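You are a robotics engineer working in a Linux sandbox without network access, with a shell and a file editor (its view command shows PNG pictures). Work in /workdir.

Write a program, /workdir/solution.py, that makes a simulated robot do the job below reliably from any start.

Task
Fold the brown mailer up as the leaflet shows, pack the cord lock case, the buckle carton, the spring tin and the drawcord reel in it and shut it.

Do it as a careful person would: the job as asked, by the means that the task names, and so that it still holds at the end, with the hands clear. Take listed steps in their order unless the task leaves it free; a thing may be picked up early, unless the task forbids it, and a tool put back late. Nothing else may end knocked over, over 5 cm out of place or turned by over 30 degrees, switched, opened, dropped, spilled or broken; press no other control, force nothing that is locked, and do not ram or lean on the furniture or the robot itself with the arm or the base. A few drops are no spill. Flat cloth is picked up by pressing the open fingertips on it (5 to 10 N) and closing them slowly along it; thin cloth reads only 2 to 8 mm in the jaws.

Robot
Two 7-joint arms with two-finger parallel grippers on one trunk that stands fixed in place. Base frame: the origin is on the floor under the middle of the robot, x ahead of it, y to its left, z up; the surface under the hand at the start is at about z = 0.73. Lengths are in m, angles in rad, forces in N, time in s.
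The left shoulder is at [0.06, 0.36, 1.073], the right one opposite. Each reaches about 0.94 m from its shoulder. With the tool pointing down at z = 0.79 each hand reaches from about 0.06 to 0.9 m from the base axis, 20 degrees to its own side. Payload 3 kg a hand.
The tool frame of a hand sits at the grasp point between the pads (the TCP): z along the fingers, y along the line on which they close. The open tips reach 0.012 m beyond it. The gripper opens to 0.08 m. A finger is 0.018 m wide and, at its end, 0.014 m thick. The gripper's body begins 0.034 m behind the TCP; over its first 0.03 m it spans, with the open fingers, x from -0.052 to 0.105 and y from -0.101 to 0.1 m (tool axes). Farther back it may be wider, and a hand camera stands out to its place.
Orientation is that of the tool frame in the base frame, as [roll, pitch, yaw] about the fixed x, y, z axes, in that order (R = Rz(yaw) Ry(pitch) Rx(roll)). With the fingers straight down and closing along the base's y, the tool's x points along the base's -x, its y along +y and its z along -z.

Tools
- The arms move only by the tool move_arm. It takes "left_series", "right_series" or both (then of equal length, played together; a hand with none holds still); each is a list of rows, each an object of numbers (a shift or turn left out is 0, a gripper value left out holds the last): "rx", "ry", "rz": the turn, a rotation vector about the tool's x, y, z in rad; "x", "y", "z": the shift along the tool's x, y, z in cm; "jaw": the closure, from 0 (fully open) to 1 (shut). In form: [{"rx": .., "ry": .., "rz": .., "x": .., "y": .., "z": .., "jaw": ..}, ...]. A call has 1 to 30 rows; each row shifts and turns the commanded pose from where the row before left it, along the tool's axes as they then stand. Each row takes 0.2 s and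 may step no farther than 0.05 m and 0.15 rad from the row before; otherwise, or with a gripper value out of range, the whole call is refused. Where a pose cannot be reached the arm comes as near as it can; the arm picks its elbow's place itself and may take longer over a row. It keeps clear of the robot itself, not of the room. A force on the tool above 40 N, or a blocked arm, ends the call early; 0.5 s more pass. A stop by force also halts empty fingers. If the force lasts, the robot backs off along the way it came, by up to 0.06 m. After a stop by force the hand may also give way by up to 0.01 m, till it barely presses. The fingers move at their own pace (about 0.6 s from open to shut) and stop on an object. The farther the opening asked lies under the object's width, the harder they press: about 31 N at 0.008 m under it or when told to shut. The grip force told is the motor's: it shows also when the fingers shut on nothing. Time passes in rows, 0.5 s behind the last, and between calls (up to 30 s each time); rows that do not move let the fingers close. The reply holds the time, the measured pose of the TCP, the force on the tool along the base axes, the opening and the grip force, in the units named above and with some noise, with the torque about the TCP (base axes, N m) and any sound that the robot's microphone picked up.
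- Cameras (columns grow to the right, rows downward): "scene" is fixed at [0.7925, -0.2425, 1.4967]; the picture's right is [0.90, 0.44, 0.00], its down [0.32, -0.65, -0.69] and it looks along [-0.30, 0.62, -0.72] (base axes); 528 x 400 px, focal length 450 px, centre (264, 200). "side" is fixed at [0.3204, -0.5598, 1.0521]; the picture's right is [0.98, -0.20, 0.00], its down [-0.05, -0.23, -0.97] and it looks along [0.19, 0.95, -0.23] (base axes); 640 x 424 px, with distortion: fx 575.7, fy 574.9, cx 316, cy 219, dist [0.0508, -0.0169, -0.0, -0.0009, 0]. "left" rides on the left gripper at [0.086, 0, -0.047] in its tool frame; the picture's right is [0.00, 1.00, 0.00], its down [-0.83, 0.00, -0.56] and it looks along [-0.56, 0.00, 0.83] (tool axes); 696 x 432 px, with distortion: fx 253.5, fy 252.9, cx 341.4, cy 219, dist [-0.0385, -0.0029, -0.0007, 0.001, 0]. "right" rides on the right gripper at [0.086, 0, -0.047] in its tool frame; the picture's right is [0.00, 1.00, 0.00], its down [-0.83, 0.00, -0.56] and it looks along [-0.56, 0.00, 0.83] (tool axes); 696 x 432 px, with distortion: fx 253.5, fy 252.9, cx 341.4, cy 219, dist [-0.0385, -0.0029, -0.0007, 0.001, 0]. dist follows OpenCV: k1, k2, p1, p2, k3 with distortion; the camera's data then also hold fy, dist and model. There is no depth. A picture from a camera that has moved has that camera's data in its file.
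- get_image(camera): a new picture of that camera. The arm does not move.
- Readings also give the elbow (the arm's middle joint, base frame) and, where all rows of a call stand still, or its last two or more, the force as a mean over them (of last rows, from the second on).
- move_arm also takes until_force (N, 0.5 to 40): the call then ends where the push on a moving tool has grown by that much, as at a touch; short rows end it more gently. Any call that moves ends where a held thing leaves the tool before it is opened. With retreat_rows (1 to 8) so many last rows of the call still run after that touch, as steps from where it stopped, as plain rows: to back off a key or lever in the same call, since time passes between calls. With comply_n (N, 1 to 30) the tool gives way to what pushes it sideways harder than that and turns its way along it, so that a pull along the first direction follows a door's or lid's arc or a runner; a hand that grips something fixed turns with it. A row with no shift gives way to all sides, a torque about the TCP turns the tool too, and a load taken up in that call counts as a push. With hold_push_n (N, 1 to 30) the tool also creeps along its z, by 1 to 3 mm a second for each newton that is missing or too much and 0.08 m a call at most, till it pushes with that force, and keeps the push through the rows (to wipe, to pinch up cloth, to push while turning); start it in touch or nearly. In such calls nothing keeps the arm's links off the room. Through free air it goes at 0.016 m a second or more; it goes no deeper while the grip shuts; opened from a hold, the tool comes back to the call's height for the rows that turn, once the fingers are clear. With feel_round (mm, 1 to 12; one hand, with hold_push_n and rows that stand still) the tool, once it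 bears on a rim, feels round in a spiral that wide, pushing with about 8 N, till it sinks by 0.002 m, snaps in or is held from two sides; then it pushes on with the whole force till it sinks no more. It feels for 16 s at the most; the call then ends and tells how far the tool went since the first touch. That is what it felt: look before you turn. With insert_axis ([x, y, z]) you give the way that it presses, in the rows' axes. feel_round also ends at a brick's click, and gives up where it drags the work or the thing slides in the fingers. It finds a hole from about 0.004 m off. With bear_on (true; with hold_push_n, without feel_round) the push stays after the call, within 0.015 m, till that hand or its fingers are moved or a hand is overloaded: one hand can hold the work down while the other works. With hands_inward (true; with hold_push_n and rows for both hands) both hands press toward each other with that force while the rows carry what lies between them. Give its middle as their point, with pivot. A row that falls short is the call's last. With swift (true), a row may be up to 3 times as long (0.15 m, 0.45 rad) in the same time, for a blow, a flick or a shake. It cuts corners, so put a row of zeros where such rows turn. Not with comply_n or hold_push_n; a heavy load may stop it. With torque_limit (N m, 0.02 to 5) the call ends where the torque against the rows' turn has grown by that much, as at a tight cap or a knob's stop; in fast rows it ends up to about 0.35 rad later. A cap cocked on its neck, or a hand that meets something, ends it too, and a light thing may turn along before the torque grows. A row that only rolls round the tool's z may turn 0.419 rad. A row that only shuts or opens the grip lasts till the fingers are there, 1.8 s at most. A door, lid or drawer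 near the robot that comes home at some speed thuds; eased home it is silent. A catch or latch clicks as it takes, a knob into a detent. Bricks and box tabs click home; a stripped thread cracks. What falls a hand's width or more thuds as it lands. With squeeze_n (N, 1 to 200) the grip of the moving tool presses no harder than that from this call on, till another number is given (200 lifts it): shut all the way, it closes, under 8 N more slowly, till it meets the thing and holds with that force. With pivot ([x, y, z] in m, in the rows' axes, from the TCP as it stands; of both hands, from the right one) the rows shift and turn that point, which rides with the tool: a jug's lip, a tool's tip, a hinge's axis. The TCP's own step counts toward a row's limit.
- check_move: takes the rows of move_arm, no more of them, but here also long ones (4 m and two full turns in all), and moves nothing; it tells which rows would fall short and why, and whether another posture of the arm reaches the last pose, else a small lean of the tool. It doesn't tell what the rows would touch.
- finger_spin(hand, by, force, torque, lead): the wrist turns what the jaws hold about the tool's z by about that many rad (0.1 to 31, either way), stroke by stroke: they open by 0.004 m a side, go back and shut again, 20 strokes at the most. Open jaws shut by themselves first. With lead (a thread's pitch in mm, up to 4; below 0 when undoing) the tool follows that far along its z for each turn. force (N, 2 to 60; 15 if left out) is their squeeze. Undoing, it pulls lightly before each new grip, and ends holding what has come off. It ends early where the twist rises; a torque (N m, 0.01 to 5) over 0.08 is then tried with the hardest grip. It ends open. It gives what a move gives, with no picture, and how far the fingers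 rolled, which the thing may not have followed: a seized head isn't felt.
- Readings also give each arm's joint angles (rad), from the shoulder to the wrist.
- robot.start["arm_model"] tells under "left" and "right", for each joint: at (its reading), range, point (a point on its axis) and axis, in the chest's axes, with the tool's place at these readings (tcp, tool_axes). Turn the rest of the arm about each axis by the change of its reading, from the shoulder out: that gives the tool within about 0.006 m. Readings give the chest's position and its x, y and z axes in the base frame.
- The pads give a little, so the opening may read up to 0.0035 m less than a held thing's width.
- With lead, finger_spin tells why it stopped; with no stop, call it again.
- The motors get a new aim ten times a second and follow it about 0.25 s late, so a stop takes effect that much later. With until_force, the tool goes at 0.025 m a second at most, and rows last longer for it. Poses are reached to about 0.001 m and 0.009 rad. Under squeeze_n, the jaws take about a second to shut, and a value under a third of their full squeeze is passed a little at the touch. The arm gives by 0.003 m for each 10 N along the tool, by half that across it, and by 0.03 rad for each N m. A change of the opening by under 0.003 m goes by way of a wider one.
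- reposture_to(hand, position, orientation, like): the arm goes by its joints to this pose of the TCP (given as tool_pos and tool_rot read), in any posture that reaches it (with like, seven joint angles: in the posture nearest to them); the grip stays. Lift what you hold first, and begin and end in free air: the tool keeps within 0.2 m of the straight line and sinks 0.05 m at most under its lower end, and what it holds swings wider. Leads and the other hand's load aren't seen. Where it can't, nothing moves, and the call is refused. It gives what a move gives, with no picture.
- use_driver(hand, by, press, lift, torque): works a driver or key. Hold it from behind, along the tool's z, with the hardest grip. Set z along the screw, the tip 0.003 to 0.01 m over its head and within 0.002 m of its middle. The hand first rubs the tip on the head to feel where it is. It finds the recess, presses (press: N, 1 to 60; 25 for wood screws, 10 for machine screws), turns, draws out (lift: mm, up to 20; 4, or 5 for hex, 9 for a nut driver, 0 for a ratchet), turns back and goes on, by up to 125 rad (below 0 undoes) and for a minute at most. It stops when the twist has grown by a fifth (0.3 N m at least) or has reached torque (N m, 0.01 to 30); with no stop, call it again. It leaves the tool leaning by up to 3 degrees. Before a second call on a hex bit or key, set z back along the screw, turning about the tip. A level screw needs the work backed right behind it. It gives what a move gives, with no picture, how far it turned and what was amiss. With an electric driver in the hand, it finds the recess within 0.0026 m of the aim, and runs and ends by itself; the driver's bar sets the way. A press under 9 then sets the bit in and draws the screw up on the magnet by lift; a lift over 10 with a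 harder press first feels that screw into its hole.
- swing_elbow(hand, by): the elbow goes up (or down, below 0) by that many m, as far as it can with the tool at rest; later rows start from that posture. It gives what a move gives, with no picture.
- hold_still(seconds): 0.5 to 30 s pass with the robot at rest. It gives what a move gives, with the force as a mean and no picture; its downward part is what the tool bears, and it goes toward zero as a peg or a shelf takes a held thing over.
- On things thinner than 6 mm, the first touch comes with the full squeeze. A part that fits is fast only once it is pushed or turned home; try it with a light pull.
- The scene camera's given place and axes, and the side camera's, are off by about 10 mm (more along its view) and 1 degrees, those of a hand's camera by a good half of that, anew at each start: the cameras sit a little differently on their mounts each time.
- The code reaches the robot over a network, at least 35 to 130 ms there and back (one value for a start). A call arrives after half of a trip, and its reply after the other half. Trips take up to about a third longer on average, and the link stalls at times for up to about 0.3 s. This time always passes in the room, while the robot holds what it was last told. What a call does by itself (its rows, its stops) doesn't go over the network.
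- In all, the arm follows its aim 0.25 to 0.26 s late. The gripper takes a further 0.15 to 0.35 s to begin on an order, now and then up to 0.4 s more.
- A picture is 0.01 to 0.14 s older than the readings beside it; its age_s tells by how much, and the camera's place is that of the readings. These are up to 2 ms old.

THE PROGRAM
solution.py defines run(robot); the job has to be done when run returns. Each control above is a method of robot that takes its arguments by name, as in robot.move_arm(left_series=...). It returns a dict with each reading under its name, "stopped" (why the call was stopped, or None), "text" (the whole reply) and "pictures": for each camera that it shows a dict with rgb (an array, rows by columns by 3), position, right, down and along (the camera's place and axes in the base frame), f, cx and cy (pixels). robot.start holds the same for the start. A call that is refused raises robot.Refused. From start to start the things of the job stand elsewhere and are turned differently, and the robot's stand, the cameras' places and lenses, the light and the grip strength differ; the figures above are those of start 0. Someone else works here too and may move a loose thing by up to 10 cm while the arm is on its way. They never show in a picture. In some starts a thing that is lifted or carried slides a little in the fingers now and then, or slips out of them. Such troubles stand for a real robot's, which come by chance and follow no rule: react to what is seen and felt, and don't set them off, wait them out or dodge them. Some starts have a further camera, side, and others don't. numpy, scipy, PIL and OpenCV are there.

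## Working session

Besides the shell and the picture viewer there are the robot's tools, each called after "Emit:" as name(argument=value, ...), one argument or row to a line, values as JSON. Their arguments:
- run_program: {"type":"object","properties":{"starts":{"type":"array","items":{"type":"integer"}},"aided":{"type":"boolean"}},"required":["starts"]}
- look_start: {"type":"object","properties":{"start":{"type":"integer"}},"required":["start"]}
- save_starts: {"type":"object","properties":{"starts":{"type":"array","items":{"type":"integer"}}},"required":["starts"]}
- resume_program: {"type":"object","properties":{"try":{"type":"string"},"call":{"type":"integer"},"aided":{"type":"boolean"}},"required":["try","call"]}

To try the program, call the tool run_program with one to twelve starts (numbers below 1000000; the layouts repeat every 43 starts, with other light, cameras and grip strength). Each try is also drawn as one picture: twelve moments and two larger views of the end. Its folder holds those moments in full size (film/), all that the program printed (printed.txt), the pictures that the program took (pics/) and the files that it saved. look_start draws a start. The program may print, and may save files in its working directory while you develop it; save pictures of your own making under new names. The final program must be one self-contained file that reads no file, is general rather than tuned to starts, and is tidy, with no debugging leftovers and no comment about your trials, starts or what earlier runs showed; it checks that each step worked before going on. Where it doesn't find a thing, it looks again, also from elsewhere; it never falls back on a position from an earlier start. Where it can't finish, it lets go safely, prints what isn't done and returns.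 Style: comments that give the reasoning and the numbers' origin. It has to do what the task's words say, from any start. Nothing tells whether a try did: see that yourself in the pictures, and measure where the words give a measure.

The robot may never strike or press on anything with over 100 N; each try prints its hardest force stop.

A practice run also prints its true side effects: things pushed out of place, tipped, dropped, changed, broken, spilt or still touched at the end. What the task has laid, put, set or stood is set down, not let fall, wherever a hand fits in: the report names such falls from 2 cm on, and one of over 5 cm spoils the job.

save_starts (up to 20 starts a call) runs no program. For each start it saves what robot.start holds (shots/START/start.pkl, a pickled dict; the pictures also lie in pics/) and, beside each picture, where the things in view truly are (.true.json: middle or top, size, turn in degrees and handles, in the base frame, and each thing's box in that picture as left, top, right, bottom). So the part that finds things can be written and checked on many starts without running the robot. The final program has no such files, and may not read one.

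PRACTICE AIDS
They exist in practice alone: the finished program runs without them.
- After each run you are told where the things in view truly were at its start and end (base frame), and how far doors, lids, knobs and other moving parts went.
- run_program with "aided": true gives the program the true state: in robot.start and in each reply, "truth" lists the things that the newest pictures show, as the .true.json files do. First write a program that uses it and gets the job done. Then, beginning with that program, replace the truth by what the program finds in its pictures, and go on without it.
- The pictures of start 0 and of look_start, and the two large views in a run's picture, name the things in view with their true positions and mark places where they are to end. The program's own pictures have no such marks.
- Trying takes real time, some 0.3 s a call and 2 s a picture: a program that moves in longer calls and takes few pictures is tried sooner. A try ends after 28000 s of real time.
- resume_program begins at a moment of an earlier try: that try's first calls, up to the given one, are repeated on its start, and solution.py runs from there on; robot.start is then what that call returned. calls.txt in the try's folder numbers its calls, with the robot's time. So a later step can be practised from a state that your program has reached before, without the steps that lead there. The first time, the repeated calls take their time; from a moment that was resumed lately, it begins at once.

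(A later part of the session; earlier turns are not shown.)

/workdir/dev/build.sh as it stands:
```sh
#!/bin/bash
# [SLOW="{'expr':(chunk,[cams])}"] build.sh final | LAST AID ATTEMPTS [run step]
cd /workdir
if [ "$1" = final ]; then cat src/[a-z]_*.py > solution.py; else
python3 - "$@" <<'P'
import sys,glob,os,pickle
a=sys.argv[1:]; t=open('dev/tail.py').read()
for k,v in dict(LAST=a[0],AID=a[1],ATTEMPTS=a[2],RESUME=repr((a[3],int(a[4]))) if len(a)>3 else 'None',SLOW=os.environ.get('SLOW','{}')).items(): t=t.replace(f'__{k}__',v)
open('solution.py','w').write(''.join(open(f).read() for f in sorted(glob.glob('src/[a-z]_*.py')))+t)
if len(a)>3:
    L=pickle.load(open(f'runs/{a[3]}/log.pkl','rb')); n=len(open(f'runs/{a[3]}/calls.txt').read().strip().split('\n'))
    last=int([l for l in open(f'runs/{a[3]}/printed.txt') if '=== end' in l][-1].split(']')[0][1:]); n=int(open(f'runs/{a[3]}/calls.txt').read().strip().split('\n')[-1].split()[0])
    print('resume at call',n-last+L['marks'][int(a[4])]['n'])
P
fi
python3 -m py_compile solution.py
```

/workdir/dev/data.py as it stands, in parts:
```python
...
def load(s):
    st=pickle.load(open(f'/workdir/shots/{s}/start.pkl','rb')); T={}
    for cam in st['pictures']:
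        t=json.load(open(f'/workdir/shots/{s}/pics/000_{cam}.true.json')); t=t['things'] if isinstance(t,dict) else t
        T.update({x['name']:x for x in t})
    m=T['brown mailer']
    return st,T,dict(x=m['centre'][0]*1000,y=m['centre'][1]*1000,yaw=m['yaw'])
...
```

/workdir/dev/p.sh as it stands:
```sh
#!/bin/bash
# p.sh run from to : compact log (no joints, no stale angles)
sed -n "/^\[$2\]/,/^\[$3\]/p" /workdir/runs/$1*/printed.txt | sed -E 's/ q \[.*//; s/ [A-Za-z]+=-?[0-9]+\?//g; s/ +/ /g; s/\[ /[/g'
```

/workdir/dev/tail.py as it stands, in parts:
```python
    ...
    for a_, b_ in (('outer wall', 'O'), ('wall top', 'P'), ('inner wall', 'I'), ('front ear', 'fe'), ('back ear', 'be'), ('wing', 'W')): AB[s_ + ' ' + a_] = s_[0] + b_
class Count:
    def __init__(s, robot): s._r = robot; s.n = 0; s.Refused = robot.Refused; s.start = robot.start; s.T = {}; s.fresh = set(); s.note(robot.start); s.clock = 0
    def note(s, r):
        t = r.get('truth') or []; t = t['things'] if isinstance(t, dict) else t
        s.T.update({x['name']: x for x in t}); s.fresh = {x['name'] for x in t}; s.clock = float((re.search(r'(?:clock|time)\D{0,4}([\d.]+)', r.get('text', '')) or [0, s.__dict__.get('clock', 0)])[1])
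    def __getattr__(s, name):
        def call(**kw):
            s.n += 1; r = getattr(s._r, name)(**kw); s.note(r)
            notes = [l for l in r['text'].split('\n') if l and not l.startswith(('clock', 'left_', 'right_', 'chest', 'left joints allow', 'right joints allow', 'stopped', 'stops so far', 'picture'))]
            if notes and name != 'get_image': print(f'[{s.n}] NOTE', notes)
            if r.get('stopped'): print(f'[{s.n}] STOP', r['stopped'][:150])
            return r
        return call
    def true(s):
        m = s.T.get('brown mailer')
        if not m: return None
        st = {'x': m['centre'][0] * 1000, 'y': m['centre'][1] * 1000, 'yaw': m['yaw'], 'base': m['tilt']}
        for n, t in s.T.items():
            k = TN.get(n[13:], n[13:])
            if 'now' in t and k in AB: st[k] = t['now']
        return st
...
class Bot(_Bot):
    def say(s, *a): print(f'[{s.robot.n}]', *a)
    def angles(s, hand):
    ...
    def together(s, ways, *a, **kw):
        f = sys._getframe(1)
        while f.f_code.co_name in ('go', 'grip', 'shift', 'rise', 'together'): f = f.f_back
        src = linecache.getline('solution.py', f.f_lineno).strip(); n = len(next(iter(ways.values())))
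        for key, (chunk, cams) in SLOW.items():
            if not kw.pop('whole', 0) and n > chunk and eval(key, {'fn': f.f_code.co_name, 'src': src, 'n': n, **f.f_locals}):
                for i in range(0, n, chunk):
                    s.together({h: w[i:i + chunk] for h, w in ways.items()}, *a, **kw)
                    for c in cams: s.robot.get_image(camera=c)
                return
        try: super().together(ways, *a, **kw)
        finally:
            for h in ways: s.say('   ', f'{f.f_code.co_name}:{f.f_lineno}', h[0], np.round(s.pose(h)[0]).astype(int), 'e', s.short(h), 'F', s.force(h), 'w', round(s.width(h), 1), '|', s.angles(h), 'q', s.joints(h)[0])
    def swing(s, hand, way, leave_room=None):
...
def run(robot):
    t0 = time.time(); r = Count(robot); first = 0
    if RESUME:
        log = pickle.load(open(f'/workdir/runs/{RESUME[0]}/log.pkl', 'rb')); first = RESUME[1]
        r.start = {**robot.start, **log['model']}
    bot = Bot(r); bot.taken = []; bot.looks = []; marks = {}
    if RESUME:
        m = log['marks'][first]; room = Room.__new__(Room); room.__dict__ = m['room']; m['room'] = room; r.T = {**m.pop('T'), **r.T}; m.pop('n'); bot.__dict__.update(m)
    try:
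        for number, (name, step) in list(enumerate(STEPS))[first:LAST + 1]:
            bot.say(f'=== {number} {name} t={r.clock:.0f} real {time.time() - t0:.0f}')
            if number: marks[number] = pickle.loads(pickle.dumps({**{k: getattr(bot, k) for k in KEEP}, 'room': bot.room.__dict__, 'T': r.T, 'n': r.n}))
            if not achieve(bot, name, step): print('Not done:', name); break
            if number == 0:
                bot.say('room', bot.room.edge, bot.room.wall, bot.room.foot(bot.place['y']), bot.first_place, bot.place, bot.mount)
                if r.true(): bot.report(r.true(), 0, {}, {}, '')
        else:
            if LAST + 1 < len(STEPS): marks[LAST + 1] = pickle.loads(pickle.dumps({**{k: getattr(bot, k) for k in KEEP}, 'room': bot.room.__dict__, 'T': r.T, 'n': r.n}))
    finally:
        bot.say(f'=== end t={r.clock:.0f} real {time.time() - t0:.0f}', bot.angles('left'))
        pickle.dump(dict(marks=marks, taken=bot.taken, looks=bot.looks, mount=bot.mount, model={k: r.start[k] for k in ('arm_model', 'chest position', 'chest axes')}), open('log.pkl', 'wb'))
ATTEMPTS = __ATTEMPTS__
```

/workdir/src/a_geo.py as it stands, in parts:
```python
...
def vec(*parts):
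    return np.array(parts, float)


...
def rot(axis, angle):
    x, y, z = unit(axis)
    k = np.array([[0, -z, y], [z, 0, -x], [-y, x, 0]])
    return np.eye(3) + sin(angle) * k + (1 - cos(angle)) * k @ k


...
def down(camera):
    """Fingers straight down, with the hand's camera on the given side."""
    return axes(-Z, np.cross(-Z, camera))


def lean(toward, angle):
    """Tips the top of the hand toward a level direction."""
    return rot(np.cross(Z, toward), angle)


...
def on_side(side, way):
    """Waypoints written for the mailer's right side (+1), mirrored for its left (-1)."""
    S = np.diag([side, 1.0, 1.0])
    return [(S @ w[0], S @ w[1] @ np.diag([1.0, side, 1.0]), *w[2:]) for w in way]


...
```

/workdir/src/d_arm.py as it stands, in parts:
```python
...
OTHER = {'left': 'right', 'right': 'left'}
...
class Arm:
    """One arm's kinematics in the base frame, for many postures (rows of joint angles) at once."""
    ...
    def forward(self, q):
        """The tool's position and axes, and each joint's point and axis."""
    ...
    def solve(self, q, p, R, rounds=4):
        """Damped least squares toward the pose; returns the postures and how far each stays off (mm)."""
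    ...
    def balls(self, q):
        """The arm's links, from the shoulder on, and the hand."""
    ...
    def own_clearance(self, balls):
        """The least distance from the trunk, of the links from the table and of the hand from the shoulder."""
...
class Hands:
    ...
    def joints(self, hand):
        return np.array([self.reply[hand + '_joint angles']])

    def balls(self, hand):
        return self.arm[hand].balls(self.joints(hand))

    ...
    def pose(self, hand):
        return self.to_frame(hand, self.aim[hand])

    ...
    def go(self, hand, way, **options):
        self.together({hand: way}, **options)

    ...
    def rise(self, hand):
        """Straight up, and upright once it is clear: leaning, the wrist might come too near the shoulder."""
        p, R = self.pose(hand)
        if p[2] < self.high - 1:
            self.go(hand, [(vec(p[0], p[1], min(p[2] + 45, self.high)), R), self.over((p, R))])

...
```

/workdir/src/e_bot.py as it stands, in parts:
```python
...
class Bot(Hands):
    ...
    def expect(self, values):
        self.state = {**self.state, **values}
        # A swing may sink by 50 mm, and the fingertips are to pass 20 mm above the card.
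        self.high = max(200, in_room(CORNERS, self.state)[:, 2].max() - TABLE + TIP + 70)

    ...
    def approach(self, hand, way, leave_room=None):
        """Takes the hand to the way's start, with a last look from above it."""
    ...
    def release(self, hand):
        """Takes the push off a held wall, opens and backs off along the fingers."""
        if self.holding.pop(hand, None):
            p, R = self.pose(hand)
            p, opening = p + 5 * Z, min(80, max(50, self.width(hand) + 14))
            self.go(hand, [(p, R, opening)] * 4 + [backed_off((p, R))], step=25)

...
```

Emit:
run_program(
  starts=[3],
)

```text
start 3: the program ran to its end; ended at 251 s after 95 calls; force stops 0; side effects: none; picture: runs/054_start3/film.png
truly, at the start (base frame, m): brown mailer middle [0.573, 0.222, 0.731], turned 127.0 degrees; cord lock case middle [0.57, 0.44, 0.741], turned 166.0 degrees; brown mailer inside top [0.57, 0.22, 0.733], turned 127.0 degrees; buckle carton middle [0.432, 0.491, 0.74], turned 53.0 degrees; spring tin middle [0.711, 0.405, 0.74], turned -156.0 degrees; drawcord reel middle [0.668, 0.574, 0.74], turned 146.0 degrees; brown mailer right inner wall middle [0.462, 0.372, 0.731], turned to 0.0 degrees (shut 90.0, open 0.0); brown mailer tuck flap middle [0.375, 0.075, 0.731], turned to -0.0 degrees (shut 90.0, open 0.0); brown mailer right wall top middle [0.481, 0.346, 0.731], turned to 0.0 degrees (shut 90.0, open 0.0); brown mailer lid middle [0.439, 0.122, 0.731], turned to -0.0 degrees (shut 90.0, open 0.0); brown mailer left lid wing middle [0.5, 0.039, 0.731], turned to 0.0 degrees (shut 90.0, open 0.0); brown mailer right back ear middle [0.438, 0.264, 0.731], turned to 0.0 degrees (shut 90.0, open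 0.0); brown mailer right outer wall middle [0.5, 0.32, 0.731], turned to -0.0 degrees (shut 90.0, open 0.0); liner ring middle [0.475, -0.115, 0.75], turned -90.0 degrees; brown mailer right lid wing middle [0.377, 0.205, 0.731], turned to 0.0 degrees (shut 90.0, open 0.0); brown mailer back wall middle [0.505, 0.172, 0.731], turned to -0.0 degrees (shut 90.0, open 0.0)
truly, at the end (base frame, m): brown mailer middle [0.573, 0.222, 0.731], turned 127.0 degrees; cord lock case middle [0.57, 0.44, 0.741], turned 166.0 degrees; brown mailer inside top [0.57, 0.22, 0.733], turned 127.0 degrees; buckle carton middle [0.432, 0.491, 0.74], turned 53.0 degrees; spring tin middle [0.711, 0.405, 0.74], turned -156.0 degrees; drawcord reel middle [0.668, 0.574, 0.74], turned 146.0 degrees; brown mailer right lid wing middle [0.377, 0.205, 0.731], turned to 0.0 degrees (shut 90.0, open 0.0); brown mailer lid middle [0.439, 0.122, 0.731], turned to -0.0 degrees (shut 90.0, open 0.0); brown mailer tuck flap middle [0.375, 0.075, 0.731], turned to -0.0 degrees (shut 90.0, open 0.0); brown mailer right back ear middle [0.438, 0.264, 0.731], turned to 0.0 degrees (shut 90.0, open 0.0); brown mailer back wall middle [0.505, 0.172, 0.731], turned to -0.0 degrees (shut 90.0, open 0.0); brown mailer left lid wing middle [0.5, 0.039, 0.731], turned to 0.0 degrees (shut 90.0, open 0.0); brown mailer right outer wall middle [0.5, 0.32, 0.731], turned to -0.0 degrees (shut 90.0, open 0.0); brown mailer right wall top middle [0.481, 0.346, 0.731], turned to 0.0 degrees (shut 90.0, open 0.0); brown mailer right inner wall middle [0.462, 0.372, 0.731], turned to 0.0 degrees (shut 90.0, open 0.0); brown mailer left back ear middle [0.575, 0.081, 0.731], turned to 0.0 degrees (shut 90.0, open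 0.0)
truly, parts that move: brown mailer right inner wall turns from 90 (shut) to 0 (open) degrees: 0 at the start, 0 to 0 on the way, 0 at the end; brown mailer tuck flap turns from 90 (shut) to 0 (open) degrees: -0 at the start, -0 to -0 on the way, -0 at the end; brown mailer right wall top turns from 90 (shut) to 0 (open) degrees: 0 at the start, 0 to 0 on the way, 0 at the end; brown mailer lid turns from 90 (shut) to 0 (open) degrees: -0 at the start, -0 to -0 on the way, -0 at the end; brown mailer left lid wing turns from 90 (shut) to 0 (open) degrees: 0 at the start, 0 to 0 on the way, 0 at the end; brown mailer right back ear turns from 90 (shut) to 0 (open) degrees: 0 at the start, 0 to 0 on the way, 0 at the end; brown mailer right outer wall turns from 90 (shut) to 0 (open) degrees: -0 at the start, -0 to -0 on the way, -0 at the end; brown mailer right lid wing turns from 90 (shut) to 0 (open) degrees: 0 at the start, 0 to 0 on the way, 0 at the end
31  0.    1.14 -2.4 ]
  rolly [ 0.99  0.33 -0.35  2.29  0.18  1.18 -2.68]
  y [ 0.98  0.17 -0.42  2.53  0.    0.94 -2.59]
  xz [ 0.98  0.26 -0.47  2.25  0.3   1.14 -2.31]
  back [ 1.06 -0.08 -0.39  2.35 -0.04  1.34 -2.44]
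8 asked [ 1.64 -0.2  -0.96  2.46 -0.47  0.8  -0.55] got [ 1.56 -0.18 -0.88  2.46 -0.44  0.79 -0.58]
  still [ 1.56 -0.18 -0.88  2.46 -0.44  0.79 -0.58]
  down [ 1.47  0.3  -0.75  2.53  0.09  0.35 -0.91]
  rollx [ 1.59  0.38 -0.85  2.44 -0.05  0.53 -0.77]
  rolly [ 1.32  0.31 -0.64  2.42  0.25  0.58 -1.1 ]
  y [ 1.42  0.23 -0.82  2.65  0.01  0.27 -0.96]
  xz [ 1.47  0.38 -0.86  2.3   0.19  0.63 -0.55]
  back [ 1.7  -0.22 -1.01  2.46 -0.51  0.81 -0.53]
9 asked [-0.03  0.17  0.63  2.15 -0.19  0.86 -0.86] got [-0.03  0.17  0.62  2.15 -0.18  0.86 -0.86]
  still [-0.03  0.17  0.62  2.15 -0.18  0.86 -0.86]
  down [ 0.08  0.46  0.48  2.17 -0.46  0.59 -0.67]
  rollx [ 0.21  0.48  0.41  2.08 -0.56  0.79 -0.55]
  rolly [ 0.03  0.52  0.54  2.06 -0.3   0.8  -0.82]
  y [-0.01  0.38  0.46  2.3  -0.43  0.52 -0.77]
  xz [ 0.15  0.47  0.39  1.98 -0.32  0.76 -0.3 ]
  back [ 0.02  0.15  0.57  2.16 -0.17  0.85 -0.88]
10 asked [ 1.5   0.13 -0.91  2.21  0.13  0.89  2.08] got [ 1.51  0.14 -0.93  2.21  0.13  0.89  2.07]
  still [ 1.51  0.14 -0.93  2.21  0.13  0.89  2.07]
  down [ 1.34  0.47 -0.71  2.24  0.52  0.63  1.81]
  rollx [ 1.51  0.61 -0.87  2.15  0.44  0.79  1.93]
  rolly [ 1.31  0.55 -0.75  2.1   0.6   0.92  1.73]
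  y [ 1.38  0.44 -0.83  2.34  0.57  0.6   1.68]
  xz [ 1.57  0.79 -1.12  2.01  0.88  0.99  2.08]
  back [ 1.96  0.49 -1.44  2.18  0.58  1.    1.75]
12 asked [ 1.16 -0.53 -0.37  2.83 -0.2   0.8  -0.6 ] got [ 1.13 -0.52 -0.34  2.83 -0.18  0.8  -0.61]
  still [ 1.13 -0.52 -0.34  2.83 -0.18  0.8  -0.61]
  down [ 1.27 -0.04 -0.45  2.9   0.09  0.26 -0.83]
  rollx [ 1.24 -0.01 -0.4   2.8  -0.2   0.48 -0.54]
  rolly [ 1.23 -0.01 -0.42  2.8   0.39  0.49 -1.11]
  y [ 1.04 -0.14 -0.39  3.02 -0.02  0.23 -0.89]
  xz [ 0.99 -0.08 -0.29  2.77  0.01  0.41 -0.35]
  back [ 1.1  -0.51 -0.3   2.83 -0.15  0.78 -0.64]
13 asked [-0.56 -0.7   0.91  2.75  1.1   1.27 -0.38] got [-0.51 -0.66  0.87  2.75  1.08  1.23 -0.37]
  still [-0.51 -0.66  0.87  2.75  1.08  1.23 -0.37]
  down [-0.79  0.07  1.27  2.78  1.06  0.48 -0.52]
  rollx [-0.72  0.02  1.25  2.79  0.77  0.44 -0.17]
  rolly [-0.79  0.16  1.16  2.72  0.74  0.64 -0.25]
  y [-0.87 -0.05  1.18  2.83  1.06  0.62 -0.67]
  xz [-0.81 -0.13  1.31  2.72  1.37  0.5  -0.22]
  back [-0.49 -0.67  0.85  2.77  1.08  1.22 -0.37]
```

```bash
cd /workdir/dev; cat > ikfit.py <<'E'
import glob,pickle,sys
exec(''.join(open(f).read() for f in sorted(glob.glob('/workdir/src/[a-e]_*.py'))))
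np.set_printoptions(precision=2,suppress=True,linewidth=200)
D=pickle.load(open('/workdir/runs/054_start3/ik.pkl','rb')); s=D['start']; A=Arm(s['arm_model']['left'],s['chest position'],s['chest axes'])
E=[]
for c in D['L']:
    rows=c['kw'].get('left_series')
    if not rows: continue
    q=c['q0']['left'][None]; p,R=[x[0] for x in A.forward(q)[:2]]
    for r in rows:
        p,R=p+R@np.array([r[k] for k in 'xyz'])*10,R@Rotation.from_rotvec([r['r'+k] for k in 'xyz']).as_matrix()
        q,_=A.solve(q,p,R,10)
    e=c['q1']['left']-q[0]; E.append(np.abs(e).max())
    if E[-1]>0.06: print(len(rows),c['q0']['left'],c['q1']['left'],'err',e,'own',A.own_clearance(A.balls(c['q1']['left'][None])).round(),[l for l in c['text'].split('\n') if 'reach' in l])
print(np.percentile(E,[50,75,90]),len(E))
for q,w in (([-0.5,0.5,0.7,2.3,0.3,0.3,-1.7],550),([-0.6,0.7,0.8,2.5,1.1,-0.1,-2.3],550),([-0.5,0.7,0.8,2.6,0.6,-0.2,-1.8],550),([-0.9,0.7,1.,2.4,-0.3,0.5,1.5],600),([-0.9,0.6,1.1,2.5,-0.3,0.5,1.5],600),([-0.7,0.3,0.9,2.4,0.4,0.5,-1.8],550)):
    c,r=A.balls(np.array([q])); cl=w-c[0,:,1]-r; print(q,cl[:12].round(),A.own_clearance((c,r)).round())
E
python3 ikfit.py
```

```text
4 [ 0.69 -0.05 -0.26  2.48 -0.82  0.45 -3.58] [ 0.81  0.33 -0.45  2.4  -1.28  0.17 -3.06] err [ 0.11  0.   -0.11  0.01  0.04 -0.03 -0.02] own [203.] []
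12 [-0.13 -0.14  0.67  2.94  0.86  0.45 -3.4 ] [ 0.05 -0.18  0.45  3.03  1.03  0.29 -3.64] err [-0.67 -0.04  0.74 -0.    0.09  0.14  0.01] own [29.] ['left hand out of reach, approached as far as the arm can: row 10 (row 10: joint 4, 7 at its end (1 is at the shoulder); short by 0.006 m and 0.017 rad)']
4 [ 1.12  0.12 -0.2   2.44 -0.27  0.83 -1.49] [ 1.28 -0.24 -0.2   2.57 -0.42  0.99 -1.8 ] err [ 0.07  0.01 -0.07 -0.   -0.03  0.    0.02] own [115.] []
12 [ 1.96 -0.53 -1.66  2.69 -1.08  0.96 -3.51] [ 1.62 -0.75 -1.55  2.83 -1.51  1.07 -3.37] err [ 0.02 -0.29 -0.04 -0.01 -0.13  0.27  0.02] own [90.] []
10 [ 1.34  0.47 -0.71  2.24  0.52  0.63  1.81] [ 1.51  0.61 -0.87  2.15  0.44  0.79  1.93] err [ 0.06  0.05 -0.07 -0.01  0.09  0.02 -0.06] own [73.] []
[0.01 0.02 0.04] 82
[-0.5, 0.5, 0.7, 2.3, 0.3, 0.3, -1.7] [115.  84.  52.  30. 115. 107. 138. 260. 161. 236. 138. 205.] [197.]
[-0.6, 0.7, 0.8, 2.5, 1.1, -0.1, -2.3] [115.  63.  10.  -6.  74.  84. 126. 247. 201. 211. 165. 219.] [126.]
[-0.5, 0.7, 0.8, 2.6, 0.6, -0.2, -1.8] [115.  71.  27.  19.  98. 119. 161. 302. 213. 266. 177. 252.] [112.]
[-0.9, 0.7, 1.0, 2.4, -0.3, 0.5, 1.5] [165.  90.  16.  -6.  70.  69. 114. 268. 173. 227. 133. 216.] [171.]
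[-0.9, 0.6, 1.1, 2.5, -0.3, 0.5, 1.5] [165. 100.  35.  18.  95. 105. 151. 304. 212. 263. 171. 253.] [197.]
[-0.7, 0.3, 0.9, 2.4, 0.4, 0.5, -1.8] [115.  90.  65.  40. 126. 115. 143. 255. 156. 236. 138. 200.] [242.]
```

```bash
cd /workdir; python3 - <<'E'
import sys; sys.path.insert(0,'dev')
t=open('dev/tail.py').read()
# debug goes to a file; only the summary is printed
t=t.replace("    def say(s, *a): print(f'[{s.robot.n}]', *a)","    def say(s, *a): dbg(f'[{s.robot.n}]', *a)")
t=t.replace("if notes and name != 'get_image': print(","if notes and name != 'get_image': dbg(").replace("if r.get('stopped'): print(","if r.get('stopped'): dbg(")
t=t.replace("class Count:","""DBG = []
def dbg(*a): DBG.append(' '.join(map(str, a)))
_print = print
print = dbg
class Count:""",1)
t=t.replace("        pickle.dump(dict(marks","        open('dbg.txt', 'w').write('\\n'.join(DBG) + '\\n'); _print(DBG[-1][:60])\n        pickle.dump(dict(marks")
t=t.replace("""'q', s.joints(h)[0])""","""'q', np.array2string(s.joints(h)[0], precision=2))""")
t+="""
__EXTRA__
"""
open('dev/tail.py','w').write(t)
b=open('dev/build.sh').read()
b=b.replace("SLOW=os.environ.get('SLOW','{}'))","SLOW=os.environ.get('SLOW','{}'),EXTRA=open(os.environ['EXTRA']).read() if 'EXTRA' in os.environ else '')").replace("printed.txt","dbg.txt")
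open('dev/build.sh','w').write(b)
p=open('dev/p.sh').read().replace('printed.txt','dbg.txt'); open('dev/p.sh','w').write(p)
E
for d in runs/05*; do cp -n $d/printed.txt $d/dbg.txt; done
cat > dev/ov.sh <<'E'
#!/bin/bash
# overview of a batch: troubles, stops, notes
for d in /workdir/runs/$1*; do echo "--- $(basename $d) $(grep -m1 '] room' $d/dbg.txt | sed -E "s/np.float64//g; s/\{'left.*//; s/'//g; s/, yaw: -90//g" | cut -d' ' -f2-)"; awk '/===/{step=$3; if($3=="end")print substr($0,1,150); next} /^[a-zA-Z]|STOP|NOTE/{ if($0 ~ /heard: click, click.\]/) next; sub(/; the commanded pose.*/,""); sub(/\(the readings.*/,""); print "  " step": " substr($0,1,140)}' $d/dbg.txt; done
E
chmod +x dev/ov.sh
cat > dev/x_drag.py <<'E'
def drag_test(bot):
    for press, opening, y, moves in ((12, 70, 0, ((0, -60, 0), (60, 0, 0), (0, 0, 25))), (10, 80, 60, ((0, 60, 0), (-60, 0, 0), (0, 0, -25))), (14, 80, 85, ((0, -60, 0), (0, 0, 25), (0, 0, -25)))):
        way = [(vec(0, y, z), down(-Y), opening) for z in (50, 22, press - 2)]
        bot.approach('right', way); bot.holding['right'] = 'base'
        bot.go('right', way[1:2], step=15); bot.go('right', way[2:] * 2, step=3)
        for dx, dy, turn in moves:
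            p, R = bot.pose('right')
            bot.go('right', [(p + vec(dx, dy, 0), rot(Z, turn) @ R)], step=12, turn=0.06)
        bot.release('right'); bot.rise('right'); bot.expect({k: v for k, v in bot.robot.true().items() if k in 'x y yaw'})
STEPS[1] = ('drag', drag_test)
E
EXTRA=dev/x_drag.py dev/build.sh 1 1 1
```

```text
(no output)
```

Emit:
run_program(
  starts=[8],
  aided=true,
)

```text
start 8: the program ran to its end; ended at 69 s after 36 calls; force stops 5, the hardest at 40 N; side effects: none; picture: runs/055_start8/film.png
truly, at the start (base frame, m): brown mailer middle [0.416, 0.18, 0.731], turned -114.0 degrees; cord lock case middle [0.704, 0.323, 0.741], turned 119.0 degrees; brown mailer inside top [0.419, 0.178, 0.733], turned -114.0 degrees; buckle carton middle [0.596, 0.391, 0.74], turned 163.0 degrees; spring tin middle [0.56, 0.487, 0.74], turned -5.0 degrees; drawcord reel middle [0.635, 0.507, 0.74], turned 32.0 degrees; brown mailer right back ear middle [0.444, 0.041, 0.731], turned to 0.0 degrees (shut 90.0, open 0.0); brown mailer right outer wall middle [0.365, 0.068, 0.731], turned to -0.0 degrees (shut 90.0, open 0.0); brown mailer right wall top middle [0.352, 0.039, 0.731], turned to 0.0 degrees (shut 90.0, open 0.0); brown mailer left front ear middle [0.387, 0.318, 0.731], turned to -0.0 degrees (shut 90.0, open 0.0); brown mailer right inner wall middle [0.339, 0.01, 0.731], turned to 0.0 degrees (shut 90.0, open 0.0); brown mailer right lid wing middle [0.526, 0.016, 0.731], turned to 0.0 degrees (shut 90.0, open 0.0); brown mailer back wall middle [0.493, 0.145, 0.731], turned to -0.0 degrees (shut 90.0, open 0.0); brown mailer right front ear middle [0.293, 0.11, 0.731], turned to -0.0 degrees (shut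 90.0, open 0.0); brown mailer left inner wall middle [0.492, 0.35, 0.731], turned to 0.0 degrees (shut 90.0, open 0.0); brown mailer left wall top middle [0.479, 0.321, 0.731], turned to 0.0 degrees (shut 90.0, open 0.0)
truly, at the end (base frame, m): brown mailer middle [0.408, 0.179, 0.732], turned -108.0 degrees; cord lock case middle [0.704, 0.323, 0.741], turned 119.0 degrees; brown mailer inside top [0.412, 0.177, 0.733], turned -108.0 degrees; buckle carton middle [0.596, 0.391, 0.74], turned 163.0 degrees; spring tin middle [0.56, 0.487, 0.74], turned -5.0 degrees; drawcord reel middle [0.635, 0.507, 0.74], turned 32.0 degrees; brown mailer back wall middle [0.489, 0.152, 0.732], turned to -0.0 degrees (shut 90.0, open 0.0); brown mailer lid middle [0.568, 0.127, 0.732], turned to 0.0 degrees (shut 90.0, open 0.0); brown mailer left back ear middle [0.523, 0.261, 0.732], turned to 0.1 degrees (shut 90.0, open 0.0); brown mailer right back ear middle [0.452, 0.044, 0.732], turned to 0.2 degrees (shut 90.0, open 0.0); brown mailer left lid wing middle [0.6, 0.225, 0.732], turned to 0.2 degrees (shut 90.0, open 0.0); brown mailer right lid wing middle [0.536, 0.028, 0.732], turned to 0.2 degrees (shut 90.0, open 0.0); brown mailer left outer wall middle [0.446, 0.295, 0.732], turned to 0.0 degrees (shut 90.0, open 0.0); brown mailer right outer wall middle [0.37, 0.062, 0.732], turned to 0.0 degrees (shut 90.0, open 0.0); brown mailer tuck flap middle [0.643, 0.102, 0.732], turned to 0.0 degrees (shut 90.0, open 0.0); brown mailer front wall middle [0.328, 0.205, 0.732], turned to 0.0 degrees (shut 90.0, open 0.0)
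truly, parts that move: brown mailer right back ear turns from 90 (shut) to 0 (open) degrees: 0 at the start, 0 to 0.2 on the way, 0.2 at the end; brown mailer right outer wall turns from 90 (shut) to 0 (open) degrees: -0 at the start, -0 to 0.1 on the way, 0 at the end; brown mailer right wall top turns from 90 (shut) to 0 (open) degrees: 0 at the start, 0 to 0 on the way, -0 at the end; brown mailer left front ear turns from 90 (shut) to 0 (open) degrees: -0 at the start, -0 to -0 on the way, 0 at the end; brown mailer right inner wall turns from 90 (shut) to 0 (open) degrees: 0 at the start, 0 to 0 on the way, -0 at the end; brown mailer right lid wing turns from 90 (shut) to 0 (open) degrees: 0 at the start, 0 to 0.2 on the way, 0.2 at the end; brown mailer back wall turns from 90 (shut) to 0 (open) degrees: -0 at the start, -0 to -0 on the way, -0 at the end; brown mailer right front ear turns from 90 (shut) to 0 (open) degrees: -0 at the start, -0 to 0.1 on the way, 0.1 at the end
[36] === end t=69 real 91  M(408,179,2) y-108 t0
```

```bash
cd /workdir; dev/p.sh 055 14 99
```

```text
[14] SPOT spring tin (561,486) err(0.9,-1.3) 0 score 0.85
[14] SPOT cord lock case (704,321) err(-0.4,-1.7) -0 score 0.53
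[14] SPOT buckle carton (595,390) err(-1.2,-1.5) 1 score 0.26
[14] SPOT drawcord reel (635,507) err(0.1,-0.5) 0 score 0.86
[14] room 304.0 600.0 780.0 {'x': 420, 'y': 80.0, 'yaw': -90} {'x': 490, 'y': 80.0, 'yaw': -90} {'left': array([1.3, 0.3, -2. , 0.5, -0.1, -0.5]), 'right': array([-0.7, 1.2, -3.3, 0.1, 0.3, -0.4])}
[14] LOOK 0.00 err(1.1,0.5) -0.3 
[14] === 1 drag t=27 real 43
[15] swing r cost 0.7 [1. 0.4 -0. 1.8 0. 0.9 1.4] 
[16] LOOK r 0.98 err(0.4,0.6) -0.3 
[17] approach:881 r [0 0 50] e [0.7 -0.3 -0.1] F [1.1 -0.8 0.9] w 70.2 | M(-0,-1,1) y0 t0
[18] drag_test:2037 r [0 0 22] e [0.5 -0.5 -0.8] F [0.2 0.3 1.1] w 70.2 | M(-0,-1,1) y0 t0
[19] drag_test:2037 r [0 0 10] e [-0.9 -0.5 5.2] F [3.1 -0.9 9.5] w 70.8 | M(-0,-1,1) y0 t0
[20] STOP stopped in row 4 (right hand): the force on the tool passed its limit at 40 N (the readings are from after the stop); the commanded pose is now the me
[21] STOP stopped in row 3 (right hand): the force on the tool passed its limit at 40 N (the readings are from after the stop); the commanded pose is now the me
[22] after_stop:699 r [0 -60 10] e [-1.2 2.4 5.1] F [1.6 3. 10. ] w 70.0 | M(-2,-23,1) y0 t0
[22] after_stop:699 r [0 -60 10] e [-1.2 2.4 5.1] F [1.6 3. 10. ] w 70.0 | M(-2,-23,1) y0 t0
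[22] drag_test:2040 r [0 -60 10] e [-1.2 2.4 5.1] F [1.6 3. 10. ] w 70.0 | M(-2,-23,1) y0 t0
[23] drag_test:2040 r [60 -60 10] e [-2.6 0.4 5.3] F [0.6 -3.1 14.1] w 70.0 | M(12,-26,1) y1 t0
[24] drag_test:2040 r [60 -60 10] e [-1.3 -0.6 5.2] F [-1.5 -1.8 10. ] w 69.5 | M(9,-29,1) y6 t0
[25] release:896 r [60 -60 85] e [0. 0.8 -1.2] F [0.4 1. -1.2] w 79.5 | M(9,-28,2) y6 t0
[26] drag_test:2041 r [60 -60 200] e [0.9 1. -0.3] F [0. -0.8 -1. ] w 79.5 | M(9,-28,2) y6 t0
[27] swing r cost 0.1 [0.9 0.5 0. 1.8 -0. 0.9 1.3] 
[28] LOOK r 1.00 err(-0.1,0.8) -0.1 
[29] approach:881 r [0 60 50] e [0.6 -1.1 -1.1] F [0.5 0.4 0.1] w 79.5 | M(0,-1,2) y0 t0
[30] drag_test:2037 r [0 60 22] e [-0.1 -0.3 -0.1] F [-0.3 -0.2 -0.4] w 79.5 | M(0,-1,2) y0 t0
[31] drag_test:2037 r [0 60 8] e [-0.5 0.3 7.1] F [4.7 -0.7 18.3] w 80.2 | M(0,-1,2) y0 t0
[32] STOP stopped in row 2 (right hand): the force on the tool passed its limit at 40 N (the readings are from after the stop); the commanded pose is now the me
[33] STOP stopped in row 4 (right hand): the force on the tool passed its limit at 40 N (the readings are from after the stop); the commanded pose is now the me
[34] STOP stopped in row 3 (right hand): the force on the tool passed its limit at 40 N (the readings are from after the stop); the commanded pose is now the me
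[34] after_stop:699 r [-3 111 15] e [0. 0. 0.] F [-0.1 -0.7 0.4] w 79.7 | M(-2,21,1) y0 t0
[34] after_stop:699 r [-3 111 15] e [0. 0. 0.] F [-0.1 -0.7 0.4] w 79.7 | M(-2,21,1) y0 t0
[34] drag_test:2040 r [-3 111 15] e [0. 0. 0.] F [-0.1 -0.7 0.4] w 79.7 | M(-2,21,1) y0 t0
drag: stopped in row 3 (right hand): the force on the tool passed its limit at 40 N (the readings are from after the stop); the commanded pose is now the measured one
[35] release:896 r [-3 111 90] e [0.6 -1.2 -0.9] F [-0.1 0.5 -0.7] w 79.9 | M(-3,20,2) y0 t0
[36] let_go:905 r [-3 111 200] e [0.7 -1.3 -0.5] F [0.2 -0. 0.3] w 79.9 | M(-3,20,2) y0 t0
Not done: drag
[36] === end t=69 real 91 M(408,179,2) y-108 t0
```

```bash
cd /workdir; dev/p.sh 053_start4 101 152 | cut -c1-170
```

```text
[101] raise_front:1285 r [-35 60 200] e [-0.3 0.8 -1.7] F [-0.5 -0. 0.4] w 72.1 | F=53 M(0,3,2) y0 t0
[101] === 3 bending the back crease t=182 real 219
[102] swing r cost 0.7 [0.8 0.8 0.2 1.3 -0.1 1.1 0.6] 
[103] LOOK r 0.97 err(-0.1,-1.3) -0.8 
[104] approach:881 r [-58 -97 87] e [-0.9 -0.5 3.4] F [0.5 0. 0. ] w 43.9 | F=53 M(0,1,2) y1 t0
[105] pinch:1298 r [-58 -77 46] e [0. -0.4 1.1] F [1. -0.2 -0.7] w 43.9 | F=53 M(0,1,2) y1 t0
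[106] pinch:1299 r [-58 -77 46] e [-0.3 -0.3 2.5] F [-1.2 0. 3.4] w 2.5 | F=62 M(0,2,1) y-0 t0
[107] bring:1351 r [158 -40 93] e [1. -0.6 -0.2] F [-0.2 0.2 0.5] w 2.6 | F=60 M(113,40,34) y69 t9
[108] bring:1352 r [158 -40 48] e [-0.5 -0.5 3. ] F [1.6 1.6 8.5] w 2.1 | F=68 M(110,41,2) y69 t0
[109] release:896 r [177 -47 119] e [0.1 0.3 0.5] F [-0.6 0.9 0.4] w 49.8 | F=53 M(110,41,2) y69 t0
[110] bring:1355 r [177 -47 200] e [0.7 0.5 0.5] F [-0.4 -0.7 0.6] w 49.8 | F=53 M(110,41,2) y69 t0
[111] LOOK r 0.94 err(-1.2,-2.3) -0.5 F54(+1)
[112] swing r cost 0.3 [-0.1 -1. 0. 2.8 0. 1.4 -0.1] 
[113] swing l cost 1.1 [0.4 0.3 0.1 2.1 -0. 0.8 -1.1] 
[114] LOOK l 0.86 err(-1.4,0.2) -0.2 
[115] approach:881 l [-64 165 40] e [0.1 -0.6 1. ] F [0.4 0.3 -0.7] w 70.3 | M(1,-0,2) y0 t0
[116] tip_up_base:1380 l [-64 165 22] e [0.1 -0.8 0.6] F [-0.2 0.4 0.4] w 70.3 | M(1,-0,2) y0 t0
[117] tip_up_base:1381 l [-64 165 12] e [-0.2 -0.9 5.6] F [-1.5 -3.9 12.3] w 70.4 | M(1,-0,2) y0 t0
[118] swing r cost 4.3 [2.1 -0.3 -1.2 2.6 -0.5 0.7 -0.3] 
[119] LOOK r 0.90 err(1.6,-1.3) -0.3 
[120] approach:881 r [55 -97 87] e [0.3 -0.7 1.7] F [-0.4 -0.5 0.6] w 44.0 | F=53 M(-2,1,2) y0 t0
[121] pinch:1298 r [55 -77 45] e [0.2 0.1 0.5] F [0.2 0. 0.6] w 44.0 | F=53 M(-2,1,2) y0 t0
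[122] pinch:1299 r [55 -77 45] e [0.2 1. 0.8] F [-1.6 2.5 0.6] w 2.9 | F=62 M(-2,1,2) y0 t1
[123] tip_up_base:1383 r [55 -51 104] e [0.2 1.5 -0.3] F [-1.6 2.3 -1.7] w 2.9 | B=21 F=50 L=6 M(-2,10,32) y0 t27
[124] tip_up_base:1384 l [-194 125 182] e [-0.8 1. -1. ] F [0.4 0.8 -0.7] w 70.4 | B=21 F=51 M(2,9,33) y0 t27
[125] tip_up_base:1386 r [55 -70 47] e [0.3 -0.2 -0.2] F [-0.1 -1.1 0.9] w 2.8 | B=17 F=72 M(-1,0,2) y0 t0
[126] tip_up_base:1388 r [55 -28 41] e [0.9 -0.4 0.7] F [0.4 0.4 3.1] w 2.8 | B=16 F=124 M(0,0,2) y0 t0
[128] tip_up_base:1390 r [55 -70 47] e [-0.4 -0.5 0.9] F [1.8 -1.9 6.4] w 2.8 | B=15 F=72 M(-1,-1,1) y0 t0
[129] release:896 r [55 -89 119] e [-1.3 -1.2 -2.4] F [-0.6 0.2 -0.1] w 49.5 | F=71 M(-1,2,17) y0 t16
[130] tip_up_base:1392 r [55 -89 200] e [-0.5 0.3 -0.8] F [-0. 0.7 0.5] w 49.5 | F=71 M(-1,2,17) y0 t15
[131] LOOK r 0.99 err(0.6,-3.9) -0.3 F106(+35) L3(-3) B17(+2) R17(+2)
bending the back crease: the front stands at 106 degrees
[132] release:896 l [-219 125 251] e [-0.4 0.8 -0.3] F [-0.1 0.2 -0.3] w 79.8 | B=15 F=71 M(2,1,17) y0 t15
[133] swing l cost 0.3 [0.2 -0.3 0.1 2.5 0. 1. -1.3] 
[134] swing r cost 0.4 [0.5 -0.2 -0.1 2.4 -0. 1. -1.1] 
[136] LOOK lr 0.99 err(-0.3,-1.6) -0.2 F71(+0) L4(-1) B15(-0) R16(+1)
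[136] === 4 raising the back wall t=250 real 311
[137] swing r cost 1.5 [0.3 -0.1 0.3 2.6 0.1 0.6 -1.1] 
[138] LOOK r 1.00 err(0.9,-2.2) -0.2 
[139] approach:881 r [168 0 55] e [-0.6 0.7 -1.8] F [-0.3 0.4 -0.6] w 79.6 | B=15 F=71 M(-1,2,17) y0 t15
[140] raise_back:1415 r [168 0 20] e [0.2 -0.1 -0.6] F [0.1 0.1 -1.2] w 79.6 | B=15 F=71 M(-1,0,2) y0 t1
[141] raise_back:1416 r [168 0 6] e [0.3 0.1 11.2] F [0. -3.1 32.6] w 79.9 | B=15 F=71 M(-1,0,2) y0 t0
[142] swing l cost 1.1 [0.7 0.7 -0.2 1.3 0.1 1.1 0.5] 
[143] LOOK l 0.99 err(-0.1,0.1) -0.0 
[144] approach:881 l [40 275 97] e [-0.5 -1. 0.5] F [0.1 0.3 -0.8] w 0.0 | F=71 L=3 M(0,-0,2) y0 t0
[145] raise_back:1424 l [20 70 185] e [0.9 1.1 0.9] F [1.4 1.5 2. ] w 0.0 | L=84 T=7 M(1,-4,2) y1 t0
[146] raise_back:1425 l [0 18 66] e [1.4 -0.2 2.2] F [0.7 -1.6 5.6] w 0.0 | B=28 F=71 L=137 T=4 M(1,-4,1) y1 t0
[147] raise_back:1426 l [0 12 60] e [1.7 0.1 1.8] F [2.2 -1.4 4.5] w 0.0 | B=35 rW=-5 F=71 L=138 T=4 M(0,-4,1) y1 t0
[149] raise_back:1429 l [40 191 185] e [0.6 -0.3 1. ] F [-0.5 -0.2 -0.7] w 0.0 | F=71 L=84 T=4 M(0,-3,2) y1 t0
[150] raise_back:1430 l [40 191 296] e [-0.6 0.5 -0.4] F [0.2 0.4 0. ] w 0.0 | B=20 F=71 T=4 M(0,-3,2) y1 t0
[151] release:896 r [187 0 78] e [1. 0.4 -0.1] F [-0.8 0.2 -0.4] w 79.5 | F=71 L=84 T=4 M(0,-3,2) y1 t0
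[152] raise_back:1432 r [187 0 296] e [-0.6 0.3 -2.4] F [0.5 -0.2 0.8] w 79.5 | B=20 L=84 T=4 M(0,-3,2) y1 t0
```

```bash
cd /workdir; sed -n 60,184p src/b_see.py; cd dev; cat > t1.py <<'E'
import glob,pickle,sys
exec(''.join(open(f).read() for f in sorted(glob.glob('/workdir/src/[a-e]_*.py'))))
np.set_printoptions(precision=2,suppress=True,linewidth=200)
for run,n in (('053_start1',190),('053_start14',207),('053_start22',180),('053_start3',221)):
    L=pickle.load(open(f'/workdir/runs/{run}/log.pkl','rb')); s=L['model']; A={h:Arm(s['arm_model'][h],s['chest position'],s['chest axes']) for h in OTHER}
    t=min(L['taken'],key=lambda t:abs(t['n']-n)); r=t['reply']; T=t['true']
    ql=np.array([r['left_joint angles']]); qr=np.array([r['right_joint angles']]); R0=rot(Z,T['yaw']); o=vec(T['x'],T['y'],730)
    for x,tilt in ((66,12),(66,25),(72,18)):
        q=ql; 
        for up in (250,200,150,100,50):
            p,R=on_side(-1,[(vec(x,-55.5,up-2),lean(X,tilt)@down(X))])[0]; q,e=A['left'].solve(q,o+R0@p,R0@R,20)
        a,b=A['left'].balls(q),A['right'].balls(qr); D=np.linalg.norm(a[0][0][:,None]-b[0][0],axis=2)-a[1][:,None]-b[1]
        i=np.argsort(D.ravel())[:3]; print(run,t['n'],x,tilt,q[0],qr[0],[(tuple(map(int,np.unravel_index(k,D.shape))),round(D.ravel()[k])) for k in i], 'elbow',round(L['marks'][7]['room']['wall']-a[0][0,3,1]-65))
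E
python3 t1.py
```

```text
            uv = self.centre + self.f * rim[:, :2] / np.maximum(rim[:, 2:], 5)
            cv2.fillConvexPoly(self.known, cv2.convexHull(np.int32(uv)), 0)

    def from_above(self, image, xs, ys, height=0.0):
        """The image laid on a level grid (rows x, columns y), and where on it anything was seen."""
        grid = np.stack(np.broadcast_arrays(xs[:, None], ys, TABLE + height), 2)
        uv = self.pixels(grid)
        return sample(image, uv), (sample(self.known, uv) > 0.99) & (self.local(grid)[..., 2] > 10)

    def silhouette(self, corners, scale):
        """The mailer's silhouette, from its corners in the base frame, at `scale` times the picture's size."""
        mask = np.zeros([int(n * scale) for n in self.known.shape], np.uint8)
        uv = np.int32(np.round(16 * ((self.pixels(corners) + 0.5) * scale - 0.5)))
        for panel in np.split(uv, PANEL_ENDS):
            for face in np.split(panel, 2):
                cv2.fillPoly(mask, [face], 1, shift=4)
        return mask

    def on_mailer(self, state, xs, ys, height, margin=7):
        """Where on a level grid the picture shows the mailer, or lies within margin / 2 pixels of it."""
        mask = cv2.dilate(self.silhouette(in_room(CORNERS, state), 1), np.ones((margin, margin)))
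        return self.from_above(np.float32(mask), xs, ys, height)[0] > 0.1

    def edge_gaps(self, state, reach):
        """For the model's edge points on its silhouette: which they are, their outward normals,
        how many pixels farther out the brown ends, and whether a clean edge was there at all."""
        drawn = np.float32(self.silhouette(in_room(CORNERS, state), 3))
        drawn = blur(cv2.resize(drawn, self.known.shape[::-1], interpolation=cv2.INTER_AREA), 1.0)
        uv = self.pixels(in_room(EDGE_POINTS, state))[None]
        normals = -np.column_stack([sample(cv2.Sobel(drawn, -1, *d), uv)[0] for d in ((1, 0), (0, 1))]) / 8
        slope = np.linalg.norm(normals, axis=1)
        which = np.flatnonzero((slope > 0.25) & (sample(drawn, uv)[0] < 0.8))
        if not len(which):
            return which, np.zeros((0, 2)), np.zeros(0), np.zeros(0, bool)
        normals = normals[which] / slope[which, None]
        lines = uv[0, which, None] + np.arange(-reach, reach + 0.5)[:, None] * normals[:, None]
        model, seen = sample(drawn, lines), sample(self.brown, lines)
        usable = (sample(self.known, lines).min(1) > 0.99) & (model[:, 0] > 0.9) & (model[:, -1] < 0.1)
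        inside, outside = seen[:, :1], seen[:, -1:]
        # The area under a step tells where the step is, whatever the blur.
        gaps = ((seen - outside) / np.maximum(inside - outside, 0.1) - model).sum(1)
        clean = (inside[:, 0] > 0.7) & (outside[:, 0] < 0.35)
        return which[usable], normals[usable], gaps[usable], clean[usable]


def overlap(shots, state):
    """Brown pixels inside the model's silhouette, less those that aren't brown."""
    corners = in_room(CORNERS, state)
    return sum(float(shot.votes[shot.silhouette(corners, 0.5) > 0].sum()) for shot in shots)


def rough_fit(shots, state, steps, halvings):
    """Climbs to the best overlap, one value at a time; steps gives each value's first step."""
    best = overlap(shots, state)
    for level in range(halvings):
        climbing = True
        while climbing:
            climbing = False
            for key, step in steps.items():
                for change in (step / 2 ** level, -step / 2 ** level):
                    trial = {**state, key: state.get(key, 0) + change}
                    score = overlap(shots, trial)
                    if score > best + 1:
                        state, best, climbing = trial, score, True
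                        break
    return state, best


def fine_fit(shots, state, spread, mounts=()):
    """Least squares on the silhouette's edges. spread: how far each free value may lie from the given one.

    The given camera mounts are fitted along with it. Returns the state and the share of the outline that fits.
    """
    keys, first, state = list(spread), dict(state), dict(state)
    # A hand camera sits some 6 mm and 0.6 degrees off its given place. The last unknown, in pixels,
    # is how much all brown edges seem to stand out.
    weight = 1 / np.r_[list(spread.values()), np.tile([6, 6, 6, 0.6, 0.6, 0.6], len(mounts)), 0.5]
    swell, share = 0.0, 0.0
    for reach in (9, 7, 5, 4, 4, 4):
        found = [shot.edge_gaps(state, reach) for shot in shots]

        def outward(trial):
            points = in_room(EDGE_POINTS, trial)
            return np.concatenate([(shot.pixels(points[which]) * normals).sum(1)
                                   for shot, (which, normals, _, _) in zip(shots, found)])

        now = outward(state)
        if len(now) < 30:
            return state, 0.0
        columns = [(outward({**state, key: state.get(key, 0) + 0.1}) - now) / 0.1 for key in keys]
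        for mount in mounts:
            for i in range(6):
                mount[i] += 0.1
                columns.append((outward(state) - now) / 0.1)
                mount[i] -= 0.1
        gaps, clean = (np.concatenate([f[i] for f in found]) for i in (2, 3))
        gaps = gaps - swell
        share = float(np.mean(clean & (np.abs(gaps) < 1.5)))
        trust = clean / np.sqrt(1 + (gaps / (reach / 4)) ** 2)
        off = np.r_[[state.get(key, 0) - first.get(key, 0) for key in keys], np.ravel(mounts), swell]
        J = np.vstack([np.column_stack(columns + [np.ones(len(now))]) * trust[:, None], np.diag(weight)])
        change = np.linalg.lstsq(J, np.r_[gaps * trust, -off * weight], rcond=None)[0]
        for key, d in zip(keys, change):
            state[key] = state.get(key, 0) + float(d)
        for i, mount in enumerate(mounts):
            mount += change[len(keys) + 6 * i:][:6]
        swell += change[-1]
    return state, share


def find_blank(shots):
    """The flat blank's rough pose: the largest brown patch on the table, tried in every turn."""
    xs, ys = np.arange(50, 1000, 5.0), np.arange(-500, 800, 5.0)
    views = [shot.from_above(shot.brown, xs, ys) for shot in shots]
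    brown = sum(view * seen for view, seen in views) / np.maximum(1, sum(seen * 1 for _, seen in views))
    count, _, stats, middles = cv2.connectedComponentsWithStats(np.uint8(brown > 0.5))
    if count < 2:
        return None
    column, row = middles[1 + np.argmax(stats[1:, cv2.CC_STAT_AREA])]
    # The blank's centre of area lies 54 mm from the base's middle, toward the lid.
    starts = [{'x': xs[0] + 5 * row + 54 * sin(yaw), 'y': ys[0] + 5 * column - 54 * cos(yaw), 'yaw': yaw}
              for yaw in range(-180, 180, 10)]
    starts.sort(key=lambda state: -overlap(shots, state))
    fits = [rough_fit(shots, state, {'x': 24, 'y': 24, 'yaw': 8}, 4) for state in starts[:4]]
    return max(fits, key=lambda fit: fit[1])[0]
053_start1 190 66 12 [-0.    0.38  0.48  2.65  0.24  0.06 -1.35] [ 1.15  0.58 -0.37  2.22  0.53  0.41  0.35] [((27, 24), 3), ((27, 29), 10), ((27, 23), 13)] elbow 171
053_start1 190 66 25 [ 0.07  0.38  0.46  2.53  1.38  0.21 -2.41] [ 1.15  0.58 -0.37  2.22  0.53  0.41  0.35] [((27, 24), 17), ((27, 29), 20), ((27, 23), 28)] elbow 185
053_start1 190 72 18 [-0.03  0.4   0.57  2.6   0.93  0.08 -1.99] [ 1.15  0.58 -0.37  2.22  0.53  0.41  0.35] [((7, 8), 13), ((27, 24), 15), ((27, 29), 19)] elbow 174
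053_start14 209 66 12 [ 0.57  0.38  0.13  2.53  0.83  0.15 -1.69] [ 0.94  0.51 -0.24  2.34  0.38  0.32  0.38] [((7, 8), 5), ((27, 24), 6), ((27, 29), 11)] elbow 203
053_start14 209 66 25 [ 0.81  0.39 -0.15  2.46  1.56  0.38 -2.38] [ 0.94  0.51 -0.24  2.34  0.38  0.32  0.38] [((27, 24), 20), ((27, 29), 22), ((27, 23), 30)] elbow 222
053_start14 209 72 18 [ 0.68  0.38  0.02  2.49  1.29  0.24 -2.12] [ 0.94  0.51 -0.24  2.34  0.38  0.32  0.38] [((7, 8), 11), ((27, 24), 17), ((27, 29), 20)] elbow 212
053_start22 180 66 12 [ 0.36  0.38  0.3   2.56  0.61  0.1  -1.53] [ 0.95  0.5  -0.24  2.34  0.38  0.33  0.39] [((27, 24), 6), ((27, 29), 12), ((27, 23), 16)] elbow 182
053_start22 180 66 25 [ 0.56  0.38  0.1   2.47  1.52  0.3  -2.38] [ 0.95  0.5  -0.24  2.34  0.38  0.33  0.39] [((27, 24), 20), ((27, 29), 23), ((27, 23), 30)] elbow 200
053_start22 180 72 18 [ 0.43  0.38  0.25  2.51  1.19  0.16 -2.07] [ 0.95  0.5  -0.24  2.34  0.38  0.33  0.39] [((7, 8), 13), ((27, 24), 17), ((27, 29), 21)] elbow 190
053_start3 221 66 12 [ 2.13 -0.64 -2.22  2.65 -1.24  0.31 -0.51] [ 1.36  0.75 -0.49  1.95  0.64  0.59  0.42] [((27, 24), 5), ((27, 29), 11), ((27, 23), 15)] elbow 79
053_start3 221 66 25 [ 1.95 -0.83 -2.2   2.66 -1.22  0.25 -0.71] [ 1.36  0.75 -0.49  1.95  0.64  0.59  0.42] [((27, 24), 19), ((27, 29), 22), ((27, 23), 29)] elbow 21
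053_start3 221 72 18 [ 2.01 -0.74 -2.19  2.66 -1.26  0.29 -0.6 ] [ 1.36  0.75 -0.49  1.95  0.64  0.59  0.42] [((27, 24), 16), ((27, 29), 20), ((27, 23), 26)] elbow 45
```

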